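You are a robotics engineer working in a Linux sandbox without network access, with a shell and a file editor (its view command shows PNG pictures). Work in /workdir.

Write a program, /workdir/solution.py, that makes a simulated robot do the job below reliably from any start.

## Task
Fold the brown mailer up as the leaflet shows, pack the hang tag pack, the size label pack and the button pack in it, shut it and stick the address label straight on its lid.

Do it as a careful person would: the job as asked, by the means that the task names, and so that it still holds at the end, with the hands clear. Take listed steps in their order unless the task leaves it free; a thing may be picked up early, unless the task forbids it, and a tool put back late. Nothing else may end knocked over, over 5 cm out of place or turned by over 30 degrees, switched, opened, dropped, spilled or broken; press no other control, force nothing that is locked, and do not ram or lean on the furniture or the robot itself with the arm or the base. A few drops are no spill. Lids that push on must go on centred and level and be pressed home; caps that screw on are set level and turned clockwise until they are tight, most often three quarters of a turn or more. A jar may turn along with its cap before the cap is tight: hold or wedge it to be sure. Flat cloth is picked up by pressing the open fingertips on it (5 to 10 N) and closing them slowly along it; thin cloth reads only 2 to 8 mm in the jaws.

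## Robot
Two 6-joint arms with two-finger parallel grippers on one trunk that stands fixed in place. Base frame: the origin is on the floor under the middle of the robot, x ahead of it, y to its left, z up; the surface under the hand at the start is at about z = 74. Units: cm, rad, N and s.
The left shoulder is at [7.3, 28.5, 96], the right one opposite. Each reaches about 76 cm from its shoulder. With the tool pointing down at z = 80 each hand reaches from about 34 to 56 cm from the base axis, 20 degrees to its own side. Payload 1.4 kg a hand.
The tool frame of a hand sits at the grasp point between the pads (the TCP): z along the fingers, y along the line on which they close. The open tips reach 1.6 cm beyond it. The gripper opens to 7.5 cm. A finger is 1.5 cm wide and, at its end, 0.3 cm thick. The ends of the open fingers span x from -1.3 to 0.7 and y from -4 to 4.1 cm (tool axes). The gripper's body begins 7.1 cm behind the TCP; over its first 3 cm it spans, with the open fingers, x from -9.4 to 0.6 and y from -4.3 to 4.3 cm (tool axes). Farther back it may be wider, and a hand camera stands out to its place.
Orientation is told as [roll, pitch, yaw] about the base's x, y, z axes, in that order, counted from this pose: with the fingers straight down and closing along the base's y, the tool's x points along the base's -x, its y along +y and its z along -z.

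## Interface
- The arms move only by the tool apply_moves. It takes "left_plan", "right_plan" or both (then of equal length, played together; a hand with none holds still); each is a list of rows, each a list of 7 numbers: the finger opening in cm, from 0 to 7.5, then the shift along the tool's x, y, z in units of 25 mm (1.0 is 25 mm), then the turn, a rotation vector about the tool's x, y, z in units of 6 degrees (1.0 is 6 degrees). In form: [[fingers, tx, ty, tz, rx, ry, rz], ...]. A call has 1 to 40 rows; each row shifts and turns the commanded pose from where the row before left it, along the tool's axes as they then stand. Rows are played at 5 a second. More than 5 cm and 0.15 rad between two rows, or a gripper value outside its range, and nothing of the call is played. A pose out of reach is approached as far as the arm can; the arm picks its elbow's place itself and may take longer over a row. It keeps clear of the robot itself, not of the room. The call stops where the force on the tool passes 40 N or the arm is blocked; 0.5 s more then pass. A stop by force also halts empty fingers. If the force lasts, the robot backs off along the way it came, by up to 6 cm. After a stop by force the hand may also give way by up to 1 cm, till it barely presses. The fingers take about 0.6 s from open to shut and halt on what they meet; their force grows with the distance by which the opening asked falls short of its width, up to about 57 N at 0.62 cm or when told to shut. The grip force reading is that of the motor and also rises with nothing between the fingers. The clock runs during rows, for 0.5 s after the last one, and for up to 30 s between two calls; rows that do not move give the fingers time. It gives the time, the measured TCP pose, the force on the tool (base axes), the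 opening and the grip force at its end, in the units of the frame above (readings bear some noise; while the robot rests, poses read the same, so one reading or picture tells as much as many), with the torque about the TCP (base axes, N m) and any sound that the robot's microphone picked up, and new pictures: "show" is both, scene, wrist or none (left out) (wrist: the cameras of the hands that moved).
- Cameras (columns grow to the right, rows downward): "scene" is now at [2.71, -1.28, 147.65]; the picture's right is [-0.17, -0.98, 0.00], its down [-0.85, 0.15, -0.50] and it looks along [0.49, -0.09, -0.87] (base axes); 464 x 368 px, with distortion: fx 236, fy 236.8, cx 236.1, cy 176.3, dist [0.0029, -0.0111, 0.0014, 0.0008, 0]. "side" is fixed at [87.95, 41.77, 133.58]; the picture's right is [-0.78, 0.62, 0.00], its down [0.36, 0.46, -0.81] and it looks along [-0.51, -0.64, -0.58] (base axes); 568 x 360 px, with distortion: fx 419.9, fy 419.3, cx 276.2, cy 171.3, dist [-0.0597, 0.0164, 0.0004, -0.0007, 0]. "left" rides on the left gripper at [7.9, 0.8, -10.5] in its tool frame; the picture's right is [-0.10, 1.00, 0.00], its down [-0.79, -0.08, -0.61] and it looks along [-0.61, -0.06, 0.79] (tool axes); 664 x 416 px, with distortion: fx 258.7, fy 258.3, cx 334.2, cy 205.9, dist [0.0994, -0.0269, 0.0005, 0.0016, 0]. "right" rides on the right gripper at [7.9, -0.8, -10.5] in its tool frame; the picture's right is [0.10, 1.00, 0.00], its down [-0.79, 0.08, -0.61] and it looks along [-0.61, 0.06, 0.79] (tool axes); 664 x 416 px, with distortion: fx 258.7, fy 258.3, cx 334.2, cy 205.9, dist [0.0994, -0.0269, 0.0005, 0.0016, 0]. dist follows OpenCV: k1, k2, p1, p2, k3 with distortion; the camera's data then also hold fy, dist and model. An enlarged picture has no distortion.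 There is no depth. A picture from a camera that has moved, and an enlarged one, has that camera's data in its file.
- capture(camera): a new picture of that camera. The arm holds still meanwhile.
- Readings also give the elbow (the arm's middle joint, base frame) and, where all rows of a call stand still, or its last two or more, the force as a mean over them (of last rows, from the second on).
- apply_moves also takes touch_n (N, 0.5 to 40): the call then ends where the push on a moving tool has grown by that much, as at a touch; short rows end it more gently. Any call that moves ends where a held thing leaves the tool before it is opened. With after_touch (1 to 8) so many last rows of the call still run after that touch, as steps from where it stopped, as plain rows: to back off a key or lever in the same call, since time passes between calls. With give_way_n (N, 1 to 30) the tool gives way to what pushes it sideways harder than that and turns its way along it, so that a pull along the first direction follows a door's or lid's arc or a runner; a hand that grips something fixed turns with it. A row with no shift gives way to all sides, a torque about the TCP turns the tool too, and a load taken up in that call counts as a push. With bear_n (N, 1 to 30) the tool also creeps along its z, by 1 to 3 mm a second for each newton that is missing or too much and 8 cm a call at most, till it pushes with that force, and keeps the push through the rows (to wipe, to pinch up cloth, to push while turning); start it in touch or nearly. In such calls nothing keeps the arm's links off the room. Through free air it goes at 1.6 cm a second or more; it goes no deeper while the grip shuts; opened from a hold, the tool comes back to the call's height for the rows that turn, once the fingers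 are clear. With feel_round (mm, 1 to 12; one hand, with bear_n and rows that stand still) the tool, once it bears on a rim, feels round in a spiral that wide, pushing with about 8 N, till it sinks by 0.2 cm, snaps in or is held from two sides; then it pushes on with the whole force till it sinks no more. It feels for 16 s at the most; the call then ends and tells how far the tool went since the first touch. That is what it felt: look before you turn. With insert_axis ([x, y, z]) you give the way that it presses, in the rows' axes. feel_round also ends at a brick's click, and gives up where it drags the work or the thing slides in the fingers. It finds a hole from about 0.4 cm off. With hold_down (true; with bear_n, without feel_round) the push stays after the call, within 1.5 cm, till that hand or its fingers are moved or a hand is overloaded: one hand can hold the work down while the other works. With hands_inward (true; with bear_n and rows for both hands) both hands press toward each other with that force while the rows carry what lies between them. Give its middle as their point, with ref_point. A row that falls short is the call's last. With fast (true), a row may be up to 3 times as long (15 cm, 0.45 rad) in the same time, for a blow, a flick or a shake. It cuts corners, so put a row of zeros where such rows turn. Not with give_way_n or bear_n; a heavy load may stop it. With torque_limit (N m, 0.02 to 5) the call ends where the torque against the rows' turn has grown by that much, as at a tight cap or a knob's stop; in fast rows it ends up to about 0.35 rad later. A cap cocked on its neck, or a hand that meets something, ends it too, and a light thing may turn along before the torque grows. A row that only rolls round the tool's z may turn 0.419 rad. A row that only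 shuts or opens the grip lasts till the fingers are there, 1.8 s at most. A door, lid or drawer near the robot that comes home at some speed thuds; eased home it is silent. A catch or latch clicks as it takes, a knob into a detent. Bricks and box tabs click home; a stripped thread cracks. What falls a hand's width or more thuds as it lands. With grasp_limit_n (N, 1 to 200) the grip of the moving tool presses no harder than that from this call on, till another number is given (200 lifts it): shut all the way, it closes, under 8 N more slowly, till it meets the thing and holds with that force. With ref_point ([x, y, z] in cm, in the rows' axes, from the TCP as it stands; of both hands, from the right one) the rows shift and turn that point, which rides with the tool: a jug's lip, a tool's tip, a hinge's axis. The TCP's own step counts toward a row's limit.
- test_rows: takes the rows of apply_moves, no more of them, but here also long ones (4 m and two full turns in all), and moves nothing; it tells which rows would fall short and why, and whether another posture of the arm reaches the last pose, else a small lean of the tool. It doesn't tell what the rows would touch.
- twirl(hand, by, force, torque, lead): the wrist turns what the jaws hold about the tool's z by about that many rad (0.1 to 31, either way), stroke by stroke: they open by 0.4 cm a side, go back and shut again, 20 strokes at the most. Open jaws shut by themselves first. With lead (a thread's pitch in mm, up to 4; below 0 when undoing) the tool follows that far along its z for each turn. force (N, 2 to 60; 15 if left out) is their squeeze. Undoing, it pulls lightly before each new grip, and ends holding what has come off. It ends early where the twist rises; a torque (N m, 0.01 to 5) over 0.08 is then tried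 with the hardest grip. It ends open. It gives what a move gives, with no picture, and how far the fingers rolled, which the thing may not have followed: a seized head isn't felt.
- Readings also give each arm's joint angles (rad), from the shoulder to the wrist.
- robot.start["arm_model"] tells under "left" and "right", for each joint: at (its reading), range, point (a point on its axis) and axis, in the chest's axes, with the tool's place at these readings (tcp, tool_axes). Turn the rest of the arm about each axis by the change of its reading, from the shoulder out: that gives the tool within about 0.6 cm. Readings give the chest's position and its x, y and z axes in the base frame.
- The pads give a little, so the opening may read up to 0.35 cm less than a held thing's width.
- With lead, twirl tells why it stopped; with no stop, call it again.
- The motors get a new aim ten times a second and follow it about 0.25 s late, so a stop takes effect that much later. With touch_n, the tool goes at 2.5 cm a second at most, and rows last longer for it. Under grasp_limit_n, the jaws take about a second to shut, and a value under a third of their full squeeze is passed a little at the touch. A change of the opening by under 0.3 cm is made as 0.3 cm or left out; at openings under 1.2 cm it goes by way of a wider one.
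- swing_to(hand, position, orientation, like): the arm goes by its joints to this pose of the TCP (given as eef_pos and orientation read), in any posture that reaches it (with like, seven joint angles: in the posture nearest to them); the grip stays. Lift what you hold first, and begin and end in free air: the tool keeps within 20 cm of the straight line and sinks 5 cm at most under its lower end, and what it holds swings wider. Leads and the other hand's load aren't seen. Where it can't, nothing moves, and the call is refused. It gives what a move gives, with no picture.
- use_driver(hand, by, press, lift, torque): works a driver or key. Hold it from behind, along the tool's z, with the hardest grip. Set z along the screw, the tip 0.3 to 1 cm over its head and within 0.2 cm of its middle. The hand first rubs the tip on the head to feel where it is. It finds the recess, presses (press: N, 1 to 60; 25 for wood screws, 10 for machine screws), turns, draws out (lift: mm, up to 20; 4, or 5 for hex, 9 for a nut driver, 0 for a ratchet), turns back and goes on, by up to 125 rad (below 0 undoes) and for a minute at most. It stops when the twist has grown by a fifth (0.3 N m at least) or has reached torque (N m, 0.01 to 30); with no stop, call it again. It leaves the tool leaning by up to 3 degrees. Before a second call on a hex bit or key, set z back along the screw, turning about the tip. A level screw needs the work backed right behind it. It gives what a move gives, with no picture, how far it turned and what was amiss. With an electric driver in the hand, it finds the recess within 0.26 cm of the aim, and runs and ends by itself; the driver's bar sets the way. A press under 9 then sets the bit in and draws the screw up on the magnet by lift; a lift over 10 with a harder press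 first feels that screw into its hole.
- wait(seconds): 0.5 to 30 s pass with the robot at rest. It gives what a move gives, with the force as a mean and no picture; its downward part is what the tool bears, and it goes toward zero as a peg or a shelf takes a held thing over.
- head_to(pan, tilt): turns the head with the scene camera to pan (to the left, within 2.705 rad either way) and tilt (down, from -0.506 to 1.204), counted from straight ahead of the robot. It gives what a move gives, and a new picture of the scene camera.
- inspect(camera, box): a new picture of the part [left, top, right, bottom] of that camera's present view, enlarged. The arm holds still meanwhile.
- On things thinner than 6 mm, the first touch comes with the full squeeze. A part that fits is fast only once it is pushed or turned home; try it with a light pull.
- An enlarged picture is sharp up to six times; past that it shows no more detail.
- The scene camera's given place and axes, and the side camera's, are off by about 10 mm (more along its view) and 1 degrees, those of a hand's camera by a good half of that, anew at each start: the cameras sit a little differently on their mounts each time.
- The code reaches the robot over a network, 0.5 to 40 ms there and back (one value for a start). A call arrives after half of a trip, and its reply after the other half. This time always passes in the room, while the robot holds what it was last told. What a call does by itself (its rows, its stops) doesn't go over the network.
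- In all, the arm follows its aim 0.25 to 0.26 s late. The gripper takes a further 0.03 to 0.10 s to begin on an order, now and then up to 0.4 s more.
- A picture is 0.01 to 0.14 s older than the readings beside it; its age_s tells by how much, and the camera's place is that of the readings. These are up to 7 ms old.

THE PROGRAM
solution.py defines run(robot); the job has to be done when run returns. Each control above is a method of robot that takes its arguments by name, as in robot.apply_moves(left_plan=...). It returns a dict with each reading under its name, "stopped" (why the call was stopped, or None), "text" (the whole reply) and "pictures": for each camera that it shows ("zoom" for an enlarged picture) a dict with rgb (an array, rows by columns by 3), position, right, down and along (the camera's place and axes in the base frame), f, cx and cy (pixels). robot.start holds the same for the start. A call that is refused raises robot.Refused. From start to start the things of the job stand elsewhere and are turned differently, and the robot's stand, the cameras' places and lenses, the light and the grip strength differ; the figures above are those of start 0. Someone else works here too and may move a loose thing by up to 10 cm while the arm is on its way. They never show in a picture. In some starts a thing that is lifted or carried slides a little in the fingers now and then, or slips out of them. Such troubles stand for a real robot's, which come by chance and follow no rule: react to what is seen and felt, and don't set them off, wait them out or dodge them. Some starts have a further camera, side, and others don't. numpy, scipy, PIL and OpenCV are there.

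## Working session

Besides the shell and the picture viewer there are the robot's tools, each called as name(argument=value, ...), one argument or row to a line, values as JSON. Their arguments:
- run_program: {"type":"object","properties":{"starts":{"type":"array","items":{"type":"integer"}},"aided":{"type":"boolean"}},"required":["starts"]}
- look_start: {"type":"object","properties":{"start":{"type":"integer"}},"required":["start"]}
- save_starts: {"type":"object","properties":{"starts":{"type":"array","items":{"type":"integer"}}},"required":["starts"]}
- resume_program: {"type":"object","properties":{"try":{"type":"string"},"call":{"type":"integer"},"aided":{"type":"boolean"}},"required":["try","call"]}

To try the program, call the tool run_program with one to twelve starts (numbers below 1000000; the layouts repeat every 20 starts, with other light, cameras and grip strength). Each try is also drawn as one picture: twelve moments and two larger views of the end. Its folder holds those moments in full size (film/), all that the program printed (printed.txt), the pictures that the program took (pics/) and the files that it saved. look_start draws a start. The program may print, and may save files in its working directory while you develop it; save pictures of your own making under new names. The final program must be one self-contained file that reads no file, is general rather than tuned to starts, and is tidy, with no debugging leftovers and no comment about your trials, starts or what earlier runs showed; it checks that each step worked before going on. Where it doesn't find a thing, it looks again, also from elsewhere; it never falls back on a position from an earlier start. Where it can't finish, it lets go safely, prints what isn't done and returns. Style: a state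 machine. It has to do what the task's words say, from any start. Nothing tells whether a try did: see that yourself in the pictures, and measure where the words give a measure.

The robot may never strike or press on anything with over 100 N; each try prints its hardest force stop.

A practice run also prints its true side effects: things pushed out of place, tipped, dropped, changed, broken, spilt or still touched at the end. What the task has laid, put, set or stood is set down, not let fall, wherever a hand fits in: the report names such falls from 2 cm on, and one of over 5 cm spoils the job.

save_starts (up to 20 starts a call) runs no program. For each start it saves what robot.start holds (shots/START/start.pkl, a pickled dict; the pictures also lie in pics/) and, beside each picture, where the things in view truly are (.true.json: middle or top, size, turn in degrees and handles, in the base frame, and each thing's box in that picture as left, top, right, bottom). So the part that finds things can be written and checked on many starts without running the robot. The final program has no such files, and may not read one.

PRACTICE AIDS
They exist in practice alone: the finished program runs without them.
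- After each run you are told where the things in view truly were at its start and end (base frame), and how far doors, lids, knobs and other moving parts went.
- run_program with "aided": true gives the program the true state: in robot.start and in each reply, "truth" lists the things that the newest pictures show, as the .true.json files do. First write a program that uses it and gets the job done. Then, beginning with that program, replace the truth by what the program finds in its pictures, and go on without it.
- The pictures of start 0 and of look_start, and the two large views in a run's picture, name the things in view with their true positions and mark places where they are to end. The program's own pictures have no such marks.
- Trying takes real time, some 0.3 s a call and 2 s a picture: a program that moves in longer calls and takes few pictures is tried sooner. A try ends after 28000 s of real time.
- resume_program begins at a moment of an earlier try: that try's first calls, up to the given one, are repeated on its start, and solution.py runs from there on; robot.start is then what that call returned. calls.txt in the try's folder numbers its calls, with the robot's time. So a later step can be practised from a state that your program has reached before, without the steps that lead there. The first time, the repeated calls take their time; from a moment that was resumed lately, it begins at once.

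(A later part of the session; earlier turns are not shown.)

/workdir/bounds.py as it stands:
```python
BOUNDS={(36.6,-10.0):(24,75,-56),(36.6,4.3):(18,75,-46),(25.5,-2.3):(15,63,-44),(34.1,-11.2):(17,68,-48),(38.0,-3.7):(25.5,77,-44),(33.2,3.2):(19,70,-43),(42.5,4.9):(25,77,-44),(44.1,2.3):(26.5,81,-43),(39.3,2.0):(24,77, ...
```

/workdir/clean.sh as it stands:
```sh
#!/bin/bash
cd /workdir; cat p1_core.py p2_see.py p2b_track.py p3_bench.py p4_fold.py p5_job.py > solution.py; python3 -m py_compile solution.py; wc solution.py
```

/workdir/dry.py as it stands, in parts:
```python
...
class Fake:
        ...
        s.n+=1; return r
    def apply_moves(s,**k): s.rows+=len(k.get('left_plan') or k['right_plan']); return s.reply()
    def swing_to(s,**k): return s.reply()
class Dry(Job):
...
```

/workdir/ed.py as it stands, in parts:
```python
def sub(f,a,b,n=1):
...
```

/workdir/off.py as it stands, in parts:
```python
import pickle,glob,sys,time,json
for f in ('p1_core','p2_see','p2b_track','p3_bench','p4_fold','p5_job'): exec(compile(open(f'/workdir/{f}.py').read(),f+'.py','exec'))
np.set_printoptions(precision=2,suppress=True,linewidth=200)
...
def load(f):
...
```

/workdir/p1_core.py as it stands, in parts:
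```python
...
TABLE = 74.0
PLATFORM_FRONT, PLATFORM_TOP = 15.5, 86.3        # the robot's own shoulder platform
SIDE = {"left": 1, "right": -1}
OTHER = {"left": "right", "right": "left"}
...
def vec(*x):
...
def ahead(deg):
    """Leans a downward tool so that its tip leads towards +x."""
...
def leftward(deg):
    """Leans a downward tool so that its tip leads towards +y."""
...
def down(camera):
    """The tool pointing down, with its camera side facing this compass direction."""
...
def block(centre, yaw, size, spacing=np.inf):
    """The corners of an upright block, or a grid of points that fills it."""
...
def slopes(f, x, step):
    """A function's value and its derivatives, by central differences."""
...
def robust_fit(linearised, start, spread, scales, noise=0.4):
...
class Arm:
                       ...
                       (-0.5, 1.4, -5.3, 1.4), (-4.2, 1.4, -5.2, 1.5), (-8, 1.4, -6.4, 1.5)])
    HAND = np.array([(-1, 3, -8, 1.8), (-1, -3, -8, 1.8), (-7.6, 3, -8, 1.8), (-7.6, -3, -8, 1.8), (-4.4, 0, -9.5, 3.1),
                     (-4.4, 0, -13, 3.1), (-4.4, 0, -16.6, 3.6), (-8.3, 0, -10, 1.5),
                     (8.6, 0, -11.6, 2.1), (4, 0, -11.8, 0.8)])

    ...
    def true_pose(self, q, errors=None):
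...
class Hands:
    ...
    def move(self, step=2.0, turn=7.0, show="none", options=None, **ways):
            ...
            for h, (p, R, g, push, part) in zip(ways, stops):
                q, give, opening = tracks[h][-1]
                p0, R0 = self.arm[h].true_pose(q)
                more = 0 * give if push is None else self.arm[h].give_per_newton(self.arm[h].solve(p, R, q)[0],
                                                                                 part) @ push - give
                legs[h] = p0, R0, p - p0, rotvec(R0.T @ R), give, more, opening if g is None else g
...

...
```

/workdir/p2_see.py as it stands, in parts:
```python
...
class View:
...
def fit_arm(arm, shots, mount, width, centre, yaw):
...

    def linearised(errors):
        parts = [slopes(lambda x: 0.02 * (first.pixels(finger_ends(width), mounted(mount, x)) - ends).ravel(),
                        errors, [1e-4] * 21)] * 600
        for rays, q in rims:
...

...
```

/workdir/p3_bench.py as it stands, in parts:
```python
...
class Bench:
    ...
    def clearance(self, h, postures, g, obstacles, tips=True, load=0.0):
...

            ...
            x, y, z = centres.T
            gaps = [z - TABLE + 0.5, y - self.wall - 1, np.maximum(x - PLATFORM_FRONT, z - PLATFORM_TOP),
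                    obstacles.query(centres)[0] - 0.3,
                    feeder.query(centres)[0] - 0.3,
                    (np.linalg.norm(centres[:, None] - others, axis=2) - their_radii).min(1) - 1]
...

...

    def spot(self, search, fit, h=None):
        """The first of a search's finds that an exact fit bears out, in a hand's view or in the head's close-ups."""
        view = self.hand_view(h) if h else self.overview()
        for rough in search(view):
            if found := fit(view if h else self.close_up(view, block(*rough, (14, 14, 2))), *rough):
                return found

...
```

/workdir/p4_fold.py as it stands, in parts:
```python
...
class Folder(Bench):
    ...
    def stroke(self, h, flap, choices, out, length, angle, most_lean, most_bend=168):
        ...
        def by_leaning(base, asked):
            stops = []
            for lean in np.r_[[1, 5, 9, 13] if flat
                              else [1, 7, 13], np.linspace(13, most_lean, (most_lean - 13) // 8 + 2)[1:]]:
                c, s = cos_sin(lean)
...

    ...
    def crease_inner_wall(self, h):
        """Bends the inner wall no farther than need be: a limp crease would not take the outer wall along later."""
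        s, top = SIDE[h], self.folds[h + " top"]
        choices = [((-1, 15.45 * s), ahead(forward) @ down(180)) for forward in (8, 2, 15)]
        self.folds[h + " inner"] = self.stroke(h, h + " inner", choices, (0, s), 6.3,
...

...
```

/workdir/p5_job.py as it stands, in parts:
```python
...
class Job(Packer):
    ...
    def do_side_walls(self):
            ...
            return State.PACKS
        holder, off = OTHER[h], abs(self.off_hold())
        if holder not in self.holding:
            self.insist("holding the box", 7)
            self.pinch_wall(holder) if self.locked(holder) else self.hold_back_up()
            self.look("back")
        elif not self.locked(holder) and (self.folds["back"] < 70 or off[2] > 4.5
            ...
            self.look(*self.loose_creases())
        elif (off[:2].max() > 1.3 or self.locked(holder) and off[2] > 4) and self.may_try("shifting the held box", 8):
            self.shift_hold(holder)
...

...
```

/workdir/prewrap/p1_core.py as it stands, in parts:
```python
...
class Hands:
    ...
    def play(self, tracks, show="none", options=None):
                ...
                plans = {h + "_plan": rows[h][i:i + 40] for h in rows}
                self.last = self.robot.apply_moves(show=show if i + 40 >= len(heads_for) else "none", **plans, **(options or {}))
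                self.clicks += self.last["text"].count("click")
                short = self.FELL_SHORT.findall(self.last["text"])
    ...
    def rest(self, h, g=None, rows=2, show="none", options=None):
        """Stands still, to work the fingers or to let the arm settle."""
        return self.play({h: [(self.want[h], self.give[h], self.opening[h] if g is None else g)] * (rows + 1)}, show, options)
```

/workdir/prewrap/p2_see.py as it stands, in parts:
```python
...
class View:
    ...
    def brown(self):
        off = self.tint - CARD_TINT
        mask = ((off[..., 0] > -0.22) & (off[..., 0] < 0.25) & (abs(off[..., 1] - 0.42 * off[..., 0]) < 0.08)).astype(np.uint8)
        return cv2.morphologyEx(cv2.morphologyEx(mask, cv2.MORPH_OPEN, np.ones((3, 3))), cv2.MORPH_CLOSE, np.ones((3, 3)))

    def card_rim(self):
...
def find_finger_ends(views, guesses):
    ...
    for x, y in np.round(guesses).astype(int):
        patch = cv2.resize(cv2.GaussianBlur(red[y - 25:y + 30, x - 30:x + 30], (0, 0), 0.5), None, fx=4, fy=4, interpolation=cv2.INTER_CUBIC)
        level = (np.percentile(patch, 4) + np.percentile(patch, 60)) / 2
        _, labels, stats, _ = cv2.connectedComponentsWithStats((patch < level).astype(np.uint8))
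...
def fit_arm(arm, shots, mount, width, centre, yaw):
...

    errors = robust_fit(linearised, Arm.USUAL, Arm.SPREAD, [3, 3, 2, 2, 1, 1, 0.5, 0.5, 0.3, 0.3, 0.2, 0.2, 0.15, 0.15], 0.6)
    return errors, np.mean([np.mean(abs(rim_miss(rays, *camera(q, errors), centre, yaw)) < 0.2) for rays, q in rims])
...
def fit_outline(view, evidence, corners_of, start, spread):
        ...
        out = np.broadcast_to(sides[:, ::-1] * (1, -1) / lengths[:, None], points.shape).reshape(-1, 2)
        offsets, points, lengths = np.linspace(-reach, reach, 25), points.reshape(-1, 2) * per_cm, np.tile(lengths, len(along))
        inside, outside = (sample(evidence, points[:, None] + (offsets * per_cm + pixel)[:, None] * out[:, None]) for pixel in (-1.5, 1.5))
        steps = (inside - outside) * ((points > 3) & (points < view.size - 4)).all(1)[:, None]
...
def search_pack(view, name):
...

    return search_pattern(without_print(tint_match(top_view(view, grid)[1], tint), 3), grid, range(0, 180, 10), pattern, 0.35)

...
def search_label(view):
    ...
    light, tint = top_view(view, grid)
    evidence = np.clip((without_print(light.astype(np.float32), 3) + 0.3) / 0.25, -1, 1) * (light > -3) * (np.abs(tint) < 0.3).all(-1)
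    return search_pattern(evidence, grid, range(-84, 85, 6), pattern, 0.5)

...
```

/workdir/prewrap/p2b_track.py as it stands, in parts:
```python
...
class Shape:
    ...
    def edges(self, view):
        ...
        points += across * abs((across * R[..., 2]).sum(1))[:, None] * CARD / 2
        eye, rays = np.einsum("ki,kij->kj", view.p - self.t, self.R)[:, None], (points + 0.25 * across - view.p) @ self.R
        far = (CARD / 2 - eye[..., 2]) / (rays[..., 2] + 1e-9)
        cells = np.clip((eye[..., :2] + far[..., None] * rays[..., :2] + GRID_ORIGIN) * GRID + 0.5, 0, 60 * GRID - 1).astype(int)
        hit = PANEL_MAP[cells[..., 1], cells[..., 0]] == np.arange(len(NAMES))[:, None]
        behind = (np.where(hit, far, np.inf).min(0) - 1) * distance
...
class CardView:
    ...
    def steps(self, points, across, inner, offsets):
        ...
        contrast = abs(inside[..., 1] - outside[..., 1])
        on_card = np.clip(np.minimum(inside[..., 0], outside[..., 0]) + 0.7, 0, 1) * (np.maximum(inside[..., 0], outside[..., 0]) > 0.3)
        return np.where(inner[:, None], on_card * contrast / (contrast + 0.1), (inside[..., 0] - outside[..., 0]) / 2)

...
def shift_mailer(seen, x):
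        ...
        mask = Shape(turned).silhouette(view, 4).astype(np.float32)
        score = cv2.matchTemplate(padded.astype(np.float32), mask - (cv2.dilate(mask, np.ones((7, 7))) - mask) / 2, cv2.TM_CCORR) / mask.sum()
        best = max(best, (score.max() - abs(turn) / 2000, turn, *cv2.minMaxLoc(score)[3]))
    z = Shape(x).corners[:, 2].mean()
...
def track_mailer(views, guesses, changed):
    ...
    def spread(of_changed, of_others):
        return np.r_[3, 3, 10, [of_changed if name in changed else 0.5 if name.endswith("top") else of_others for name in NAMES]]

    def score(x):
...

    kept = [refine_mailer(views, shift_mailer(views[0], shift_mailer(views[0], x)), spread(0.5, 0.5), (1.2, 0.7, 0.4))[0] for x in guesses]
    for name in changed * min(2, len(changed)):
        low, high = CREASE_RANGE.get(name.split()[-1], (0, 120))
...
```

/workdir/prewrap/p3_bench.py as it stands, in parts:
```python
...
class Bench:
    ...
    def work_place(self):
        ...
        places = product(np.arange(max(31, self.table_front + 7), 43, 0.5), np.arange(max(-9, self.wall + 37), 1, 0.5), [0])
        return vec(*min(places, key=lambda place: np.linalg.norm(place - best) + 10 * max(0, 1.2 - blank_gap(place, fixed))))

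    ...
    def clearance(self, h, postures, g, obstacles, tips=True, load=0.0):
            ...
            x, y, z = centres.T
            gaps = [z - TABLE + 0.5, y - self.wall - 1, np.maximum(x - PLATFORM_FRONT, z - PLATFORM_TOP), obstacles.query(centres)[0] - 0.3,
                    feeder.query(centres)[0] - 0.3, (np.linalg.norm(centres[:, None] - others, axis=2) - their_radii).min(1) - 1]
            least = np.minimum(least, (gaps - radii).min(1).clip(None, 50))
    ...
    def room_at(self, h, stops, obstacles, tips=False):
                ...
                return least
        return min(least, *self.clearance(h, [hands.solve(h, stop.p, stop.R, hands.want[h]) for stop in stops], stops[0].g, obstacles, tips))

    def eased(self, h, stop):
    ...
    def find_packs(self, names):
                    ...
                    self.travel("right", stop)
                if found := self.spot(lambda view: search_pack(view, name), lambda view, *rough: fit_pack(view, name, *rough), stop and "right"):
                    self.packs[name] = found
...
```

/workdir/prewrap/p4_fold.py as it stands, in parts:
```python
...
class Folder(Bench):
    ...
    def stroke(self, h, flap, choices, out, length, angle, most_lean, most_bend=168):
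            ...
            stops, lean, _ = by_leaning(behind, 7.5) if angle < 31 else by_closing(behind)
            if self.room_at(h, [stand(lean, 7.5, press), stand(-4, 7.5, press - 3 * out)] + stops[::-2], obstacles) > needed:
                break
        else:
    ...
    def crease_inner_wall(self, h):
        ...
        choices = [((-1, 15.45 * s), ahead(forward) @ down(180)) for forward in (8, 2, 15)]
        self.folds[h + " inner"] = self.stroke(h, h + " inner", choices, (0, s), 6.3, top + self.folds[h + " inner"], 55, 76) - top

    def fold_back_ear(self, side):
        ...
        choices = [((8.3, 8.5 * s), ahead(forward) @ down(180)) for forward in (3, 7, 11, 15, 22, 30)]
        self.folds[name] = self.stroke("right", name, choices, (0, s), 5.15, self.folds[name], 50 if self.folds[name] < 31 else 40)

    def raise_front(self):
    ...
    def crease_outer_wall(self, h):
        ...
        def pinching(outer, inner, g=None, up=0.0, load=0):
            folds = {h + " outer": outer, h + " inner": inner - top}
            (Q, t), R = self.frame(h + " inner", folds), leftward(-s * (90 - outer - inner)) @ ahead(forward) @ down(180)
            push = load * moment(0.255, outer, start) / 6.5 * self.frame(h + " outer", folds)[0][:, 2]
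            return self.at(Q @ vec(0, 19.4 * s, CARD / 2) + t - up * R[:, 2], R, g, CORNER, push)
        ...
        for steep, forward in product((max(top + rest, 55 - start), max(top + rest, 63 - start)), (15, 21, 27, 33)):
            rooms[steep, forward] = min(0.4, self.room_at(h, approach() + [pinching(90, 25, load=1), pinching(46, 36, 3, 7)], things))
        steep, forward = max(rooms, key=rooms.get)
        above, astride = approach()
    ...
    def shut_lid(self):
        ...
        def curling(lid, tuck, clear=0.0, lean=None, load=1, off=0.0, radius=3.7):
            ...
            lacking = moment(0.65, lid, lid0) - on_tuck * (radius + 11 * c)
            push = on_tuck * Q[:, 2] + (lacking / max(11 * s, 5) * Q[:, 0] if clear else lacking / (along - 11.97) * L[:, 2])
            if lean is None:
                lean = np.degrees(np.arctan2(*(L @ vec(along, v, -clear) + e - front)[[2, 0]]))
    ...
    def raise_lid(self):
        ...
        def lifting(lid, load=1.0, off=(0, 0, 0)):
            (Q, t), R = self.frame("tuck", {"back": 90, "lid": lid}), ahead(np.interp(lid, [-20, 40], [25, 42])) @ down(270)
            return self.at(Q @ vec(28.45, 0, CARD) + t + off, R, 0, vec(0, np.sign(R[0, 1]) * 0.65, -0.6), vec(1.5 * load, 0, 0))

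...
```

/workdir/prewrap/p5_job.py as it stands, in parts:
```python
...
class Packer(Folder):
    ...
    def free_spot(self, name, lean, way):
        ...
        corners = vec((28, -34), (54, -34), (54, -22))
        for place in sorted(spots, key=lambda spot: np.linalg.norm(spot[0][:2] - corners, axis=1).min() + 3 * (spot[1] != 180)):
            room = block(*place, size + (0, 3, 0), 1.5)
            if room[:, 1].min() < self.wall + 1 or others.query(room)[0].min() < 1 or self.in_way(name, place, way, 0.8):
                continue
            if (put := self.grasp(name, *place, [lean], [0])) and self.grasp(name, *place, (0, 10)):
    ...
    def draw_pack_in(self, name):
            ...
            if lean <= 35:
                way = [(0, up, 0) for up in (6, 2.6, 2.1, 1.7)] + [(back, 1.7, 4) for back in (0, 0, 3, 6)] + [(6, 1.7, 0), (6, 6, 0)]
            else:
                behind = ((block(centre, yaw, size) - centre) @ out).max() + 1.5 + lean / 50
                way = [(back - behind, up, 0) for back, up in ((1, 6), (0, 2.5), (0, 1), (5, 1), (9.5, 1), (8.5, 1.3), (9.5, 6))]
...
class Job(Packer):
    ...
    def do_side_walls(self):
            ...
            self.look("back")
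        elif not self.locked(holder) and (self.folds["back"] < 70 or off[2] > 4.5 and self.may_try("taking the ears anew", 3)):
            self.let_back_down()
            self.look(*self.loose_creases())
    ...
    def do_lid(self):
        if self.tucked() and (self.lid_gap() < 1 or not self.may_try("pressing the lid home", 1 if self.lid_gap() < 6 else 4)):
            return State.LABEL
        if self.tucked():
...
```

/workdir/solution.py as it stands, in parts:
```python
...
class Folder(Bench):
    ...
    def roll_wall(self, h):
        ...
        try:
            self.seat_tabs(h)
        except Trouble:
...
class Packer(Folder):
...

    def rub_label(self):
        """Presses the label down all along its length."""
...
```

```bash
cd /workdir && cp prewrap/p*.py . && cat > same.py <<'E'
import sys,hashlib
sys.argv=[sys.argv[0]]
src=open('dry.py').read()
exec(src)
E
tail -22 dry.py | cut -c1-200; python3 - <<'E'
from ed import *
f='p1_core.py'
sub(f,'''    HAND = np.array([(-1, 3, -8, 1.8), (-1, -3, -8, 1.8), (-7.6, 3, -8, 1.8), (-7.6, -3, -8, 1.8), (-4.4, 0, -9.5, 3.1),
                     (-4.4, 0, -13, 3.1), (-4.4, 0, -16.6, 3.6), (-8.3, 0, -10, 1.5), (8.6, 0, -11.6, 2.1), (4, 0, -11.8, 0.8)])''',
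'''    HAND = np.array([(-1, 3, -8, 1.8), (-1, -3, -8, 1.8), (-7.6, 3, -8, 1.8), (-7.6, -3, -8, 1.8),
                     (-4.4, 0, -9.5, 3.1), (-4.4, 0, -13, 3.1), (-4.4, 0, -16.6, 3.6), (-8.3, 0, -10, 1.5),
                     (8.6, 0, -11.6, 2.1), (4, 0, -11.8, 0.8)])''')
sub(f,'''                q, give, opening = tracks[h][-1]
                p0, R0 = self.arm[h].true_pose(q)
                more = 0 * give if push is None else self.arm[h].give_per_newton(self.arm[h].solve(p, R, q)[0], part) @ push - give
''','''                arm, (q, give, opening) = self.arm[h], tracks[h][-1]
                p0, R0 = arm.true_pose(q)
                more = 0 * give if push is None else arm.give_per_newton(arm.solve(p, R, q)[0], part) @ push - give
''')
sub(f,'''                self.last = self.robot.apply_moves(show=show if i + 40 >= len(heads_for) else "none", **plans, **(options or {}))
''','''                shown = show if i + 40 >= len(heads_for) else "none"
                self.last = self.robot.apply_moves(show=shown, **plans, **(options or {}))
''')
sub(f,'''        return self.play({h: [(self.want[h], self.give[h], self.opening[h] if g is None else g)] * (rows + 1)}, show, options)''',
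'''        point = self.want[h], self.give[h], self.opening[h] if g is None else g
        return self.play({h: [point] * (rows + 1)}, show, options)''')
f='p2_see.py'
sub(f,'''        mask = ((off[..., 0] > -0.22) & (off[..., 0] < 0.25) & (abs(off[..., 1] - 0.42 * off[..., 0]) < 0.08)).astype(np.uint8)
        return cv2.morphologyEx(cv2.morphologyEx(mask, cv2.MORPH_OPEN, np.ones((3, 3))), cv2.MORPH_CLOSE, np.ones((3, 3)))
''','''        mask = (off[..., 0] > -0.22) & (off[..., 0] < 0.25) & (abs(off[..., 1] - 0.42 * off[..., 0]) < 0.08)
        mask = cv2.morphologyEx(mask.astype(np.uint8), cv2.MORPH_OPEN, np.ones((3, 3)))
        return cv2.morphologyEx(mask, cv2.MORPH_CLOSE, np.ones((3, 3)))
''')
sub(f,'''        patch = cv2.resize(cv2.GaussianBlur(red[y - 25:y + 30, x - 30:x + 30], (0, 0), 0.5), None, fx=4, fy=4, interpolation=cv2.INTER_CUBIC)
''','''        patch = cv2.GaussianBlur(red[y - 25:y + 30, x - 30:x + 30], (0, 0), 0.5)
        patch = cv2.resize(patch, None, fx=4, fy=4, interpolation=cv2.INTER_CUBIC)
''')
sub(f,'''    def linearised(errors):
        parts = [slopes(lambda x: 0.02 * (first.pixels(finger_ends(width), mounted(mount, x)) - ends).ravel(), errors, [1e-4] * 21)] * 600
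''','''    def finger_miss(errors):
        return 0.02 * (first.pixels(finger_ends(width), mounted(mount, errors)) - ends).ravel()

    def linearised(errors):
        parts = [slopes(finger_miss, errors, [1e-4] * 21)] * 600
''')
sub(f,'''    errors = robust_fit(linearised, Arm.USUAL, Arm.SPREAD, [3, 3, 2, 2, 1, 1, 0.5, 0.5, 0.3, 0.3, 0.2, 0.2, 0.15, 0.15], 0.6)''',
'''    errors = robust_fit(linearised, Arm.USUAL, Arm.SPREAD, np.repeat([3, 2, 1, 0.5, 0.3, 0.2, 0.15], 2), 0.6)''')
sub(f,'''        offsets, points, lengths = np.linspace(-reach, reach, 25), points.reshape(-1, 2) * per_cm, np.tile(lengths, len(along))
''','''        offsets = np.linspace(-reach, reach, 25)
        points, lengths = points.reshape(-1, 2) * per_cm, np.tile(lengths, len(along))
''')
sub(f,'''    return search_pattern(without_print(tint_match(top_view(view, grid)[1], tint), 3), grid, range(0, 180, 10), pattern, 0.35)''',
'''    evidence = without_print(tint_match(top_view(view, grid)[1], tint), 3)
    return search_pattern(evidence, grid, range(0, 180, 10), pattern, 0.35)''')
sub(f,'''    evidence = np.clip((without_print(light.astype(np.float32), 3) + 0.3) / 0.25, -1, 1) * (light > -3) * (np.abs(tint) < 0.3).all(-1)
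''','''    colourless = (light > -3) & (np.abs(tint) < 0.3).all(-1)
    evidence = np.clip((without_print(light.astype(np.float32), 3) + 0.3) / 0.25, -1, 1) * colourless
''')
f='p2b_track.py'
sub(f,'''        eye, rays = np.einsum("ki,kij->kj", view.p - self.t, self.R)[:, None], (points + 0.25 * across - view.p) @ self.R
''','''        eye = np.einsum("ki,kij->kj", view.p - self.t, self.R)[:, None]
        rays = (points + 0.25 * across - view.p) @ self.R
''')
sub(f,'''        cells = np.clip((eye[..., :2] + far[..., None] * rays[..., :2] + GRID_ORIGIN) * GRID + 0.5, 0, 60 * GRID - 1).astype(int)
''','''        cells = (eye[..., :2] + far[..., None] * rays[..., :2] + GRID_ORIGIN) * GRID
        cells = np.clip(cells + 0.5, 0, 60 * GRID - 1).astype(int)
''')
sub(f,'''        on_card = np.clip(np.minimum(inside[..., 0], outside[..., 0]) + 0.7, 0, 1) * (np.maximum(inside[..., 0], outside[..., 0]) > 0.3)
''','''        less, more = np.minimum(inside[..., 0], outside[..., 0]), np.maximum(inside[..., 0], outside[..., 0])
        on_card = np.clip(less + 0.7, 0, 1) * (more > 0.3)
''')
sub(f,'''        score = cv2.matchTemplate(padded.astype(np.float32), mask - (cv2.dilate(mask, np.ones((7, 7))) - mask) / 2, cv2.TM_CCORR) / mask.sum()
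''','''        border = cv2.dilate(mask, np.ones((7, 7))) - mask
        score = cv2.matchTemplate(padded.astype(np.float32), mask - border / 2, cv2.TM_CCORR) / mask.sum()
''')
sub(f,'''        return np.r_[3, 3, 10, [of_changed if name in changed else 0.5 if name.endswith("top") else of_others for name in NAMES]]
''','''        creases = [of_changed if name in changed else 0.5 if name.endswith("top") else of_others for name in NAMES]
        return np.r_[3, 3, 10, creases]
''')
sub(f,'''    kept = [refine_mailer(views, shift_mailer(views[0], shift_mailer(views[0], x)), spread(0.5, 0.5), (1.2, 0.7, 0.4))[0] for x in guesses]
''','''    kept = [shift_mailer(views[0], shift_mailer(views[0], x)) for x in guesses]
    kept = [refine_mailer(views, x, spread(0.5, 0.5), (1.2, 0.7, 0.4))[0] for x in kept]
''')
f='p3_bench.py'
sub(f,'''        return vec(*min(places, key=lambda place: np.linalg.norm(place - best) + 10 * max(0, 1.2 - blank_gap(place, fixed))))''',
'''        return vec(*min(places, key=lambda p: np.linalg.norm(p - best) + 10 * max(0, 1.2 - blank_gap(p, fixed))))''')
sub(f,'''            gaps = [z - TABLE + 0.5, y - self.wall - 1, np.maximum(x - PLATFORM_FRONT, z - PLATFORM_TOP), obstacles.query(centres)[0] - 0.3,
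                    feeder.query(centres)[0] - 0.3, (np''','''            gaps = [z - TABLE + 0.5, y - self.wall - 1, np.maximum(x - PLATFORM_FRONT, z - PLATFORM_TOP),
                    obstacles.query(centres)[0] - 0.3, feeder.query(centres)[0] - 0.3,
                    (np''')
sub(f,'''        return min(least, *self.clearance(h, [hands.solve(h, stop.p, stop.R, hands.want[h]) for stop in stops], stops[0].g, obstacles, tips))
''','''        postures = [hands.solve(h, stop.p, stop.R, hands.want[h]) for stop in stops]
        return min(least, *self.clearance(h, postures, stops[0].g, obstacles, tips))
''')
sub(f,'''    def spot(self, search, fit, h=None):''','''    def spot(self, search, fit, h=None, *what):''')
sub(f,'''        for rough in search(view):
            if found := fit(view if h else self.close_up(view, block(*rough, (14, 14, 2))), *rough):''','''        for rough in search(view, *what):
            if found := fit(view if h else self.close_up(view, block(*rough, (14, 14, 2))), *what, *rough):''')
sub(f,'''self.spot(lambda view: search_pack(view, name), lambda view, *rough: fit_pack(view, name, *rough), stop and "right")''','''self.spot(search_pack, fit_pack, stop and "right", name)''')
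f='p4_fold.py'
sub(f,'''            stops = []
            for lean in np.r_[[1, 5, 9, 13] if flat else [1, 7, 13], np.linspace(13, most_lean, (most_lean - 13) // 8 + 2)[1:]]:
''','''            stops, first = [], [1, 5, 9] if flat else [1, 7]
            for lean in np.r_[first, np.linspace(13, most_lean, (most_lean - 13) // 8 + 2)]:
''')
sub(f,'''            if self.room_at(h, [stand(lean, 7.5, press), stand(-4, 7.5, press - 3 * out)] + stops[::-2], obstacles) > needed:
''','''            extremes = [stand(lean, 7.5, press), stand(-4, 7.5, press - 3 * out)]
            if self.room_at(h, extremes + stops[::-2], obstacles) > needed:
''')
sub(f,'''        self.folds[h + " inner"] = self.stroke(h, h + " inner", choices, (0, s), 6.3, top + self.folds[h + " inner"], 55, 76) - top
''','''        self.folds[name] = self.stroke(h, name, choices, (0, s), 6.3, top + self.folds[name], 55, 76) - top
''')
sub(f,'''        s, top = SIDE[h], self.folds[h + " top"]
''','''        name, s, top = h + " inner", SIDE[h], self.folds[h + " top"]
''')
sub(f,'''        self.folds[name] = self.stroke("right", name, choices, (0, s), 5.15, self.folds[name], 50 if self.folds[name] < 31 else 40)
''','''        most_lean = 50 if self.folds[name] < 31 else 40
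        self.folds[name] = self.stroke("right", name, choices, (0, s), 5.15, self.folds[name], most_lean)
''')
sub(f,'''            (Q, t), R = self.frame(h + " inner", folds), leftward(-s * (90 - outer - inner)) @ ahead(forward) @ down(180)
''','''            Q, t = self.frame(h + " inner", folds)
            R = leftward(-s * (90 - outer - inner)) @ ahead(forward) @ down(180)
''')
sub(f,'''            rooms[steep, forward] = min(0.4, self.room_at(h, approach() + [pinching(90, 25, load=1), pinching(46, 36, 3, 7)], things))
''','''            extremes = approach() + [pinching(90, 25, load=1), pinching(46, 36, 3, 7)]
            rooms[steep, forward] = min(0.4, self.room_at(h, extremes, things))
''')
sub(f,'''            push = on_tuck * Q[:, 2] + (lacking / max(11 * s, 5) * Q[:, 0] if clear else lacking / (along - 11.97) * L[:, 2])
''','''            on_lid = lacking / max(11 * s, 5) * Q[:, 0] if clear else lacking / (along - 11.97) * L[:, 2]
            push = on_tuck * Q[:, 2] + on_lid
''')
sub(f,'''            (Q, t), R = self.frame("tuck", {"back": 90, "lid": lid}), ahead(np.interp(lid, [-20, 40], [25, 42])) @ down(270)
''','''            Q, t = self.frame("tuck", {"back": 90, "lid": lid})
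            R = ahead(np.interp(lid, [-20, 40], [25, 42])) @ down(270)
''')
f='p5_job.py'
sub(f,'''            if room[:, 1].min() < self.wall + 1 or others.query(room)[0].min() < 1 or self.in_way(name, place, way, 0.8):
''','''            cramped = room[:, 1].min() < self.wall + 1 or others.query(room)[0].min() < 1
            if cramped or self.in_way(name, place, way, 0.8):
''')
sub(f,'''        for place in sorted(spots, key=lambda spot: np.linalg.norm(spot[0][:2] - corners, axis=1).min() + 3 * (spot[1] != 180)):
''','''        spots.sort(key=lambda spot: np.linalg.norm(spot[0][:2] - corners, axis=1).min() + 3 * (spot[1] != 180))
        for place in spots:
''')
sub(f,'''                way = [(0, up, 0) for up in (6, 2.6, 2.1, 1.7)] + [(back, 1.7, 4) for back in (0, 0, 3, 6)] + [(6, 1.7, 0), (6, 6, 0)]
''','''                way = [(0, up, 0) for up in (6, 2.6, 2.1, 1.7)] + [(back, 1.7, 4) for back in (0, 0, 3, 6)]
                way += [(6, 1.7, 0), (6, 6, 0)]
''')
sub(f,'''        elif not self.locked(holder) and (self.folds["back"] < 70 or off[2] > 4.5 and self.may_try("taking the ears anew", 3)):
''','''        elif by_ear and (self.folds["back"] < 70 or off[2] > 4.5 and self.may_try("taking the ears anew", 3)):
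''')
sub(f,'''        holder, off = OTHER[h], abs(self.off_hold())
''','''        holder, off = OTHER[h], abs(self.off_hold())
        by_ear = not self.locked(holder)
''')
sub(f,'''            self.pinch_wall(holder) if self.locked(holder) else self.hold_back_up()
''','''            if by_ear:
                self.hold_back_up()
            else:
                self.pinch_wall(holder)
''')
sub(f,'or self.locked(holder) and off[2] > 4)','or not by_ear and off[2] > 4)')
sub(f,'''        if self.tucked() and (self.lid_gap() < 1 or not self.may_try("pressing the lid home", 1 if self.lid_gap() < 6 else 4)):
''','''        gap = self.lid_gap()
        if self.tucked() and (gap < 1 or not self.may_try("pressing the lid home", 1 if gap < 6 else 4)):
''')
E
python3 wrap.py write; ./clean.sh
```

```text
    def find_packs(s,n): s.park()
    def find_label(s): s.park()
    def hand_view(s,h): pass
    def overview(s): pass
    def close_up(s,*a): pass
    def check_held(s,n): pass
    def in_box(s,*a): return True
    def label_on_lid(s,v): return 0,0
    def slide_blank(s,way): s.note(f'slide {way[0]} -> {way[-1]}'); Job.slide_blank(s,way)
    def shift_pack(s,n,way): r=Job.shift_pack(s,n,way); s.note(f'shift {n[:4]} {r} {s.packs[n][0][:2].round()}'); return r
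    def draw_pack_in(s,n):
        r=Job.draw_pack_in(s,n); c,y=s.packs[n]
        if r: d=(s.hands.goal('right')[0]+s.hands.goal('right')[1]@TIP-c)*(1,1,0); s.packs[n]=c+7*unit(d),y; s.note('drawn')
        return r
    def recover(s): raise GiveUp('trouble')
import off
off.print=lambda *a: 'label lies' in str(a) or print(*a)
off.fit_pack=lambda v,n,c,y:(c,y); off.fit_label=lambda v,c,y:(c,y); off.fit_hanging_label=lambda *a:(0,0)
for n in map(int,sys.argv[1:]):
    t=time.process_time(); j=Dry(n); j.run(); print('==',n,j.state.name,j.centre,'calls',j.robot.n,'rows',j.robot.rows,'cpu %.0f'%(time.process_time()-t))
    if j.state.name!='DONE': print(getattr(j,'first',''),j.packs,j.wall,j.table_front)
    print('    ','; '.join(k.replace('moved_to_place ','') for k in Counter(j.notes) if not any(w in k for w in ('crease_outer_wall/press_on tight','do_outer_walls tight','hold_back_up tight','do_side
  2473  16076 126109 solution.py
```

```bash
cd /workdir && rm -f same.py && cat > same.py <<'E'
import sys,os,re
D=sys.argv[1]; sys.argv=sys.argv[:1]
import types
off=types.ModuleType('off'); sys.modules['off']=off
exec(open('off.py').read().replace("f'/workdir/{f}.py'","f'/workdir/%s/{f}.py'"%D),off.__dict__)
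from off import *
real={k:getattr(off,k) for k in('fit_pack','fit_label')}
out={}
import t24
for n,v in list(t24.views())[::14]:
    out['v',n]=np.r_[search_blank(v)[0],np.ravel([np.r_[c,y] for k in PACKS for c,y in search_pack(v,k)[:1]]),np.ravel([np.r_[c,y] for c,y in search_label(v)[:1]]),v.card_rim().sum(),
       np.ravel([np.r_[fit_pack(v,k,c,y) or 0] if 0 else np.hstack(fit_pack(v,k,c,y) or [0]*4) for k in PACKS for c,y in search_pack(v,k)[:1]])]
for f in sorted(glob.glob('runs/130_start160/d*_look.pkl'))[::12]:
    d=load(f); x,sh=track_mailer(d['views'],d['guesses'],d['changed']); out['t',f]=np.r_[x,sh]
src=open('dry.py').read(); src=src[:src.index('for n in map(int,sys.argv')]; exec(src)
for n in (3,10,27):
    L=[]; am=Fake.apply_moves
    def spy(s,**k):
        fr=sys._getframe(); names=[]
        while fr: names.append(fr.f_code.co_name); fr=fr.f_back
        if 'seat_tabs' not in names and 'rub_label' not in names: L.append((names[3:6],np.ravel((k.get('left_plan') or [])+(k.get('right_plan') or []))))
        return am(s,**k)
    Fake.apply_moves=spy; j=Dry(n); j.run(); Fake.apply_moves=am; out['d',n]=L
pickle.dump(out,open(f'same_{D.replace(".","new")}.pkl','wb'))
E
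(python3 same.py prewrap & python3 same.py . ; wait) 2>&1 | tail; python3 - <<'E'
import pickle,numpy as np
a,b=(pickle.load(open(f'/workdir/same_{k}.pkl','rb')) for k in('prewrap','new'))
for k in a:
    if k[0]!='d': print(k[0],abs(a[k]-b[k]).max(),end='; ')
    else: print('\n',k,len(a[k]),len(b[k]),[x[0] for x,y in zip(a[k],b[k]) if x[1].shape!=y[1].shape or abs(x[1]-y[1]).max()>1e-6][:5])
E
python3 - <<'E'
import ast,difflib
a=ast.unparse(ast.parse(open('/workdir/v135/solution.py').read())).split('\n'); b=ast.unparse(ast.parse(''.join(open(f'/workdir/prewrap/{f}.py').read() for f in('p1_core','p2_see','p2b_track','p3_bench','p4_fold','p5_job')))).split('\n')
print('\n'.join(l[:170] for l in difflib.unified_diff(a,b,n=0,lineterm='') if '"""' not in l and not l.startswith('@@') and l[0]=='+' and '=' in l and '(' in l))
E
```

```text
v 0.0; v 0.0; v 0.0; v 0.0; v 0.0; t 0.0; t 0.0; t 0.0; t 0.0; 
 ('d', 3) 320 320 []

 ('d', 10) 330 330 []

 ('d', 27) 330 330 []
+    FELL_SHORT = re.compile('(left|right) hand out of reach.*?row (\\d+):.*?short by ([\\d.]+) cm and ([\\d.]+) rad')
+                short = self.FELL_SHORT.findall(self.last['text'])
+        contours, _ = cv2.findContours(mask, cv2.RETR_EXTERNAL, cv2.CHAIN_APPROX_NONE)
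+        rim = np.vstack([contour[:, 0] for contour in contours])[::2].astype(float)
+        ring = -1.0 * ((beyond > 0.4) & (beyond < 1.5))
+    beside = np.roll(plain, -5, 0) & np.roll(plain, -3, 0) & (plain | (light < -0.9)) & (ys > wall + 3)
+    darker = (beside & (np.roll(light, -3, 0) - light > 0.12)).sum(1) / beside.sum(1).clip(30, None)
+    front = (xs - 1)[(darker > 0.55) & (xs < 36)].max(initial=front)
+BESIDE_RIM = ((RIM_POINT + 0.12 * RIM_OUT)[:, :2] * GRID + GRID_ORIGIN * GRID).round().astype(int)
+        self.R = B @ np.array([frames[name][0] for name in NAMES])
+        self.t = np.array([frames[name][1] for name in NAMES]) @ B.T + self.centre
+        easing = ((138, 2), (133, 1), (120, 0.7), (100, 0.4), (80, 0), (70, 0), (70, 0, (0, 0, 5)))
+        p, R = (Q0.T @ (self.local(p) - t0), Q0.T @ yawed(-self.yaw) @ R)
+            push = (1 - closing) * moment(0.24, bend - top, rest - top0 - 3) / radius * Q[:, 2]
+            push += (outer > 85) * vec(0.3, -1.5 * s, -2 * closing)
+            force, felt = (20, press(20, rolls[0]))
+        home = ((79, 8), (83, 9), (83, 9), (89, 11), (89, 11), (92, 16), (92, 16), (92, 16))
+        spots = [(vec(x, y, z), yaw) for x in np.arange(max(25, self.table_front + 6.5), 57, 1.0) for y in np.arange(max(-40, self.wall + 6), -18, 1.0) for yaw in (180, 
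+        dab = ((1, 0), (0.5, 0), (0.2, 0), (0, 0), (0, 3), (0, 8), (0, 8), (0, 0), (1, 0))
```

```bash
cd /workdir && python3 same.py v135 && python3 - <<'E'
import pickle,numpy as np
a,b=(pickle.load(open(f'/workdir/same_{k}.pkl','rb')) for k in('v135','new'))
for k in a:
    if k[0]!='d': print(k[0],abs(a[k]-b[k]).max(),end='; ')
    else: print('\n',k,len(a[k]),len(b[k]),{tuple(x[0][:2]) for x,y in zip(a[k],b[k]) if x[1].shape!=y[1].shape or abs(x[1]-y[1]).max()>1e-6})
E
./clean.sh; awk 'length>120' solution.py | wc -l
```

```text
v 0.0; v 0.0; v 0.0; v 0.0; v 0.0; t 0.0; t 0.0; t 0.0; t 0.0; 
 ('d', 3) 320 320 {('move', 'move')}

 ('d', 10) 330 330 {('move', 'move'), ('swing', 'swing')}

 ('d', 27) 330 330 {('move', 'move'), ('swing', 'swing')}
  2473  16076 126109 solution.py
0
```

run_program(
  starts=[200,201,202,203,209,210,211,213,214,216,217,218],
)

```text
start 200: the program ran to its end; ended at 1191 s after 813 calls; force stops 0; side effects: none; picture: runs/136_start200/film.png
truly, at the start (base frame, cm): brown mailer middle [36.6, -10.0, 74.1], turned -100.0 degrees; hang tag pack middle [48.3, -44.8, 74.8], turned -17.0 degrees; brown mailer inside top [37.0, -10.1, 74.3], turned -100.0 degrees; size label pack middle [51.9, -33.3, 74.8], turned 96.0 degrees; button pack middle [41.6, -34.4, 74.8], turned -129.0 degrees; address label middle [55.2, 16.1, 81.5], turned -66.0 degrees; yellow t-shirt middle [41.0, 42.3, 76.6], its own corners (two of the hem, then the upper outer ends) [[46.6, 46.8, 76.0], [46.3, 43.6, 74.5], [40.7, 45.1, 74.5], [46.4, 31.9, 74.5]], the middle of its top edge [37.5, 40.7, 74.8], 23% lying open; brown mailer right inner wall middle [33.2, -28.6, 74.1], turned to 0.0 degrees (shut 90.0, open 0.0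); shirt tray middle [52.0, 41.5, 76.0], turned -90.0 degrees; brown mailer right wall top middle [33.8, -25.2, 74.1], turned to 0.0 degrees (shut 90.0, open 0.0); brown mailer right front ear middle [26.1, -19.3, 74.1], turned to -0.0 degrees (shut 90.0, open 0.0); brown mailer right outer wall middle [34.4, -21.8, 74.1], turned to -0.0 degrees (shut 90.0, open 0.0); brown mailer right back ear middle [43.1, -22.4, 74.1], turned to 0.0 degrees (shut 90.0, open 0.0); brown mailer front wall middle [28.0, -8.4, 74.1], turned to 0.0 degrees (shut 90.0, open 0.0); brown mailer left inner wall middle [40.0, 8.6, 74.1], turned to 0.0 degrees (shut 90.0, open 0.0); red t-shirt middle [63.5, 42.3, 76.7], its own corners (two of the hem, then the upper outer ends) [[72.4, 44.2, 74.6], [65.4, 50.1, 75.9], [58.0, 51.0, 75.5], [67.0, 32.1, 74.5]], the middle of its top edge [52.8, 45.5, 75.8], 24% lying open
truly, at the end (base frame, cm): brown mailer middle [43.1, -5.7, 74.1], turned -93.0 degrees; hang tag pack middle [43.6, -5.9, 75.1], turned 80.0 degrees; brown mailer inside top [43.5, -5.8, 74.3], turned -93.0 degrees; size label pack middle [43.7, -5.8, 76.8], turned -91.0 degrees; button pack middle [43.6, -5.9, 78.5], turned -91.0 degrees; address label middle [43.2, -8.2, 80.4], turned -93.0 degrees; brown mailer right wall top middle [42.6, -14.3, 80.5], turned to 87.7 degrees (shut 90.0, open 0.0); brown mailer right front ear middle [39.4, -14.1, 77.2], turned to 89.5 degrees (shut 90.0, open 0.0); brown mailer left wall top middle [43.5, 2.8, 80.5], turned to 89.9 degrees (shut 90.0, open 0.0); brown mailer left front ear middle [40.3, 2.9, 77.2], turned to 89.5 degrees (shut 90.0, open 0.0); brown mailer right outer wall middle [42.6, -14.6, 77.3], turned to 89.6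 degrees (shut 90.0, open 0.0); brown mailer right lid wing middle [42.8, -13.2, 77.9], turned to 94.7 degrees (shut 90.0, open 0.0); brown mailer right inner wall middle [42.6, -13.9, 77.4], turned to 91.6 degrees (shut 90.0, open 0.0); brown mailer left outer wall middle [43.5, 3.1, 77.3], turned to 89.6 degrees (shut 90.0, open 0.0); brown mailer left lid wing middle [43.5, 1.8, 77.9], turned to 94.2 degrees (shut 90.0, open 0.0); brown mailer left inner wall middle [43.5, 2.4, 77.4], turned to 89.5 degrees (shut 90.0, open 0.0)
truly, parts that move: brown mailer right inner wall turns from 90 (shut) to 0 (open) degrees: 0 at the start, -0.5 to 124.5 on the way, 91.6 at the end; brown mailer right wall top turns from 90 (shut) to 0 (open) degrees: 0 at the start, -0.8 to 93.8 on the way, 87.7 at the end; brown mailer right front ear turns from 90 (shut) to 0 (open) degrees: -0 at the start, -19.3 to 95.1 on the way, 89.5 at the end; brown mailer right outer wall turns from 90 (shut) to 0 (open) degrees: -0 at the start, -0.1 to 91 on the way, 89.6 at the end; brown mailer right back ear turns from 90 (shut) to 0 (open) degrees: 0 at the start, 0 to 162.4 on the way, 89.5 at the end; brown mailer front wall turns from 90 (shut) to 0 (open) degrees: 0 at the start, 0 to 143.7 on the way, 89.3 at the end; brown mailer left inner wall turns from 90 (shut) to 0 (open) degrees: 0 at the start, 0 to 125.8 on the way, 89.5 at the end; brown mailer left front ear turns from 90 (shut) to 0 (open) degrees: -0 at the start, -19.3 to 90.3 on the way, 89.5 at the end
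The mailer is shut; the label lies 0.3 cm from its place, turned by 0 degrees.

start 201: the program ran to its end; ended at 1277 s after 851 calls; force stops 0; side effects: none; picture: runs/136_start201/film.png
truly, at the start (base frame, cm): brown mailer middle [36.6, 4.3, 74.1], turned -87.0 degrees; hang tag pack middle [54.5, -18.2, 74.8], turned 172.0 degrees; brown mailer inside top [37.0, 4.3, 74.3], turned -87.0 degrees; size label pack middle [40.6, -36.2, 74.8], turned -42.0 degrees; button pack middle [58.3, -32.1, 74.8], turned 170.0 degrees; address label middle [49.5, 27.3, 81.5], turned -107.0 degrees; brown mailer front wall middle [27.9, 3.8, 74.1], turned to 0.0 degrees (shut 90.0, open 0.0); brown mailer left front ear middle [27.4, 14.8, 74.1], turned to -0.0 degrees (shut 90.0, open 0.0); brown mailer right front ear middle [28.5, -7.1, 74.1], turned to -0.0 degrees (shut 90.0, open 0.0); brown mailer right inner wall middle [37.6, -14.6, 74.1], turned to 0.0 degrees (shut 90.0, open 0.0); brown mailer left outer wall middle [36.0, 16.3, 74.1], turned to -0.0 degrees (shut 90.0, open 0.0); brown mailer right outer wall middle [37.2, -7.7, 74.1], turned to -0.0 degrees (shut 90.0, open 0.0); brown mailer right wall top middle [37.4, -11.2, 74.1], turned to 0.0 degrees (shut 90.0, open 0.0); brown mailer left wall top middle [35.9, 19.7, 74.1], turned to 0.0 degrees (shut 90.0, open 0.0); brown mailer back wall middle [45.4, 4.7, 74.1], turned to -0.0 degrees (shut 90.0, open 0.0); brown mailer left inner wall middle [35.7, 23.2, 74.1], turned to 0.0 degrees (shut 90.0, open 0.0)
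truly, at the end (base frame, cm): brown mailer middle [43.8, -5.0, 74.1], turned -92.0 degrees; hang tag pack middle [44.5, -5.3, 75.1], turned -92.0 degrees; brown mailer inside top [44.2, -5.0, 74.3], turned -92.0 degrees; size label pack middle [44.4, -4.7, 76.8], turned 89.0 degrees; button pack middle [44.4, -5.2, 78.5], turned -92.0 degrees; address label middle [44.0, -7.6, 80.4], turned -93.0 degrees; brown mailer right wall top middle [43.4, -13.5, 80.5], turned to 88.7 degrees (shut 90.0, open 0.0); brown mailer right front ear middle [40.3, -13.4, 77.2], turned to 89.5 degrees (shut 90.0, open 0.0); brown mailer left wall top middle [44.1, 3.5, 80.4], turned to 91.6 degrees (shut 90.0, open 0.0); brown mailer left front ear middle [41.0, 3.6, 77.2], turned to 89.5 degrees (shut 90.0, open 0.0); brown mailer right outer wall middle [43.4, -13.9, 77.3], turned to 89.6 degrees (shut 90.0, open 0.0); brown mailer right lid wing middle [43.6, -12.5, 77.9], turned to 94.5 degrees (shut 90.0, open 0.0); brown mailer right inner wall middle [43.4, -13.1, 77.4], turned to 90.6 degrees (shut 90.0, open 0.0); brown mailer left outer wall middle [44.2, 3.8, 77.3], turned to 89.6 degrees (shut 90.0, open 0.0); brown mailer left lid wing middle [44.2, 2.5, 77.9], turned to 94.5 degrees (shut 90.0, open 0.0); brown mailer left inner wall middle [44.1, 3.1, 77.3], turned to 87.8 degrees (shut 90.0, open 0.0)
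truly, parts that move: brown mailer front wall turns from 90 (shut) to 0 (open) degrees: 0 at the start, 0 to 145.4 on the way, 89.3 at the end; brown mailer left front ear turns from 90 (shut) to 0 (open) degrees: -0 at the start, -23.9 to 90.1 on the way, 89.5 at the end; brown mailer right front ear turns from 90 (shut) to 0 (open) degrees: -0 at the start, -23.9 to 101.5 on the way, 89.5 at the end; brown mailer right inner wall turns from 90 (shut) to 0 (open) degrees: 0 at the start, -0.1 to 123.3 on the way, 90.6 at the end; brown mailer left outer wall turns from 90 (shut) to 0 (open) degrees: -0 at the start, -0.2 to 90.4 on the way, 89.6 at the end; brown mailer right outer wall turns from 90 (shut) to 0 (open) degrees: -0 at the start, -0.1 to 90.4 on the way, 89.6 at the end; brown mailer right wall top turns from 90 (shut) to 0 (open) degrees: 0 at the start, -0.5 to 93.2 on the way, 88.7 at the end; brown mailer left wall top turns from 90 (shut) to 0 (open) degrees: 0 at the start, -0.7 to 92.9 on the way, 91.6 at the end
The mailer is shut; the label lies 0.4 cm from its place, turned by 0 degrees.

start 202: the program ran to its end; ended at 1177 s after 797 calls; force stops 0; side effects: none; picture: runs/136_start202/film.png
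truly, at the start (base frame, cm): brown mailer middle [25.5, -2.3, 74.1], turned -96.0 degrees; hang tag pack middle [39.0, -32.9, 74.8], turned 47.0 degrees; brown mailer inside top [25.9, -2.3, 74.3], turned -96.0 degrees; size label pack middle [52.4, -30.7, 74.8], turned -74.0 degrees; button pack middle [24.0, -33.9, 74.8], turned -62.0 degrees; address label middle [46.4, 27.2, 81.5], turned -109.0 degrees; brown mailer left outer wall middle [26.8, 9.6, 74.1], turned to -0.0 degrees (shut 90.0, open 0.0); brown mailer back wall middle [34.3, -3.2, 74.1], turned to -0.0 degrees (shut 90.0, open 0.0); brown mailer left back ear middle [35.3, 7.7, 74.1], turned to 0.0 degrees (shut 90.0, open 0.0); brown mailer left wall top middle [27.2, 13.1, 74.1], turned to 0.0 degrees (shut 90.0, open 0.0); brown mailer front wall middle [16.8, -1.4, 74.1], turned to 0.0 degrees (shut 90.0, open 0.0); brown mailer left front ear middle [18.1, 9.5, 74.1], turned to -0.0 degrees (shut 90.0, open 0.0); brown mailer right inner wall middle [23.6, -21.1, 74.1], turned to 0.0 degrees (shut 90.0, open 0.0); brown mailer right back ear middle [33.0, -14.1, 74.1], turned to 0.0 degrees (shut 90.0, open 0.0); brown mailer left inner wall middle [27.5, 16.5, 74.1], turned to 0.0 degrees (shut 90.0, open 0.0); brown mailer right wall top middle [23.9, -17.7, 74.1], turned to 0.0 degrees (shut 90.0, open 0.0)
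truly, at the end (base frame, cm): brown mailer middle [43.7, -4.7, 74.1], turned -96.0 degrees; hang tag pack middle [44.3, -4.7, 75.1], turned 84.0 degrees; brown mailer inside top [44.1, -4.7, 74.3], turned -96.0 degrees; size label pack middle [44.5, -4.7, 76.8], turned 84.0 degrees; address label middle [43.7, -6.9, 80.4], turned -96.0 degrees; brown mailer right wall top middle [42.8, -13.1, 80.4], turned to 90.5 degrees (shut 90.0, open 0.0); brown mailer right front ear middle [39.6, -12.8, 77.2], turned to 89.5 degrees (shut 90.0, open 0.0); brown mailer left wall top middle [44.6, 3.8, 80.5], turned to 90.3 degrees (shut 90.0, open 0.0); brown mailer left front ear middle [41.5, 4.2, 77.2], turned to 89.5 degrees (shut 90.0, open 0.0); brown mailer right outer wall middle [42.7, -13.5, 77.3], turned to 89.6 degrees (shut 90.0, open 0.0); brown mailer right lid wing middle [43.0, -12.2, 77.9], turned to 94.1 degrees (shut 90.0, open 0.0); brown mailer right inner wall middle [42.8, -12.7, 77.3], turned to 88.8 degrees (shut 90.0, open 0.0); brown mailer left outer wall middle [44.7, 4.1, 77.3], turned to 89.6 degrees (shut 90.0, open 0.0); brown mailer left lid wing middle [44.6, 2.8, 77.9], turned to 93.6 degrees (shut 90.0, open 0.0); brown mailer left inner wall middle [44.6, 3.4, 77.3], turned to 89.0 degrees (shut 90.0, open 0.0); brown mailer right back ear middle [45.8, -13.5, 77.1], turned to 89.5 degrees (shut 90.0, open 0.0)
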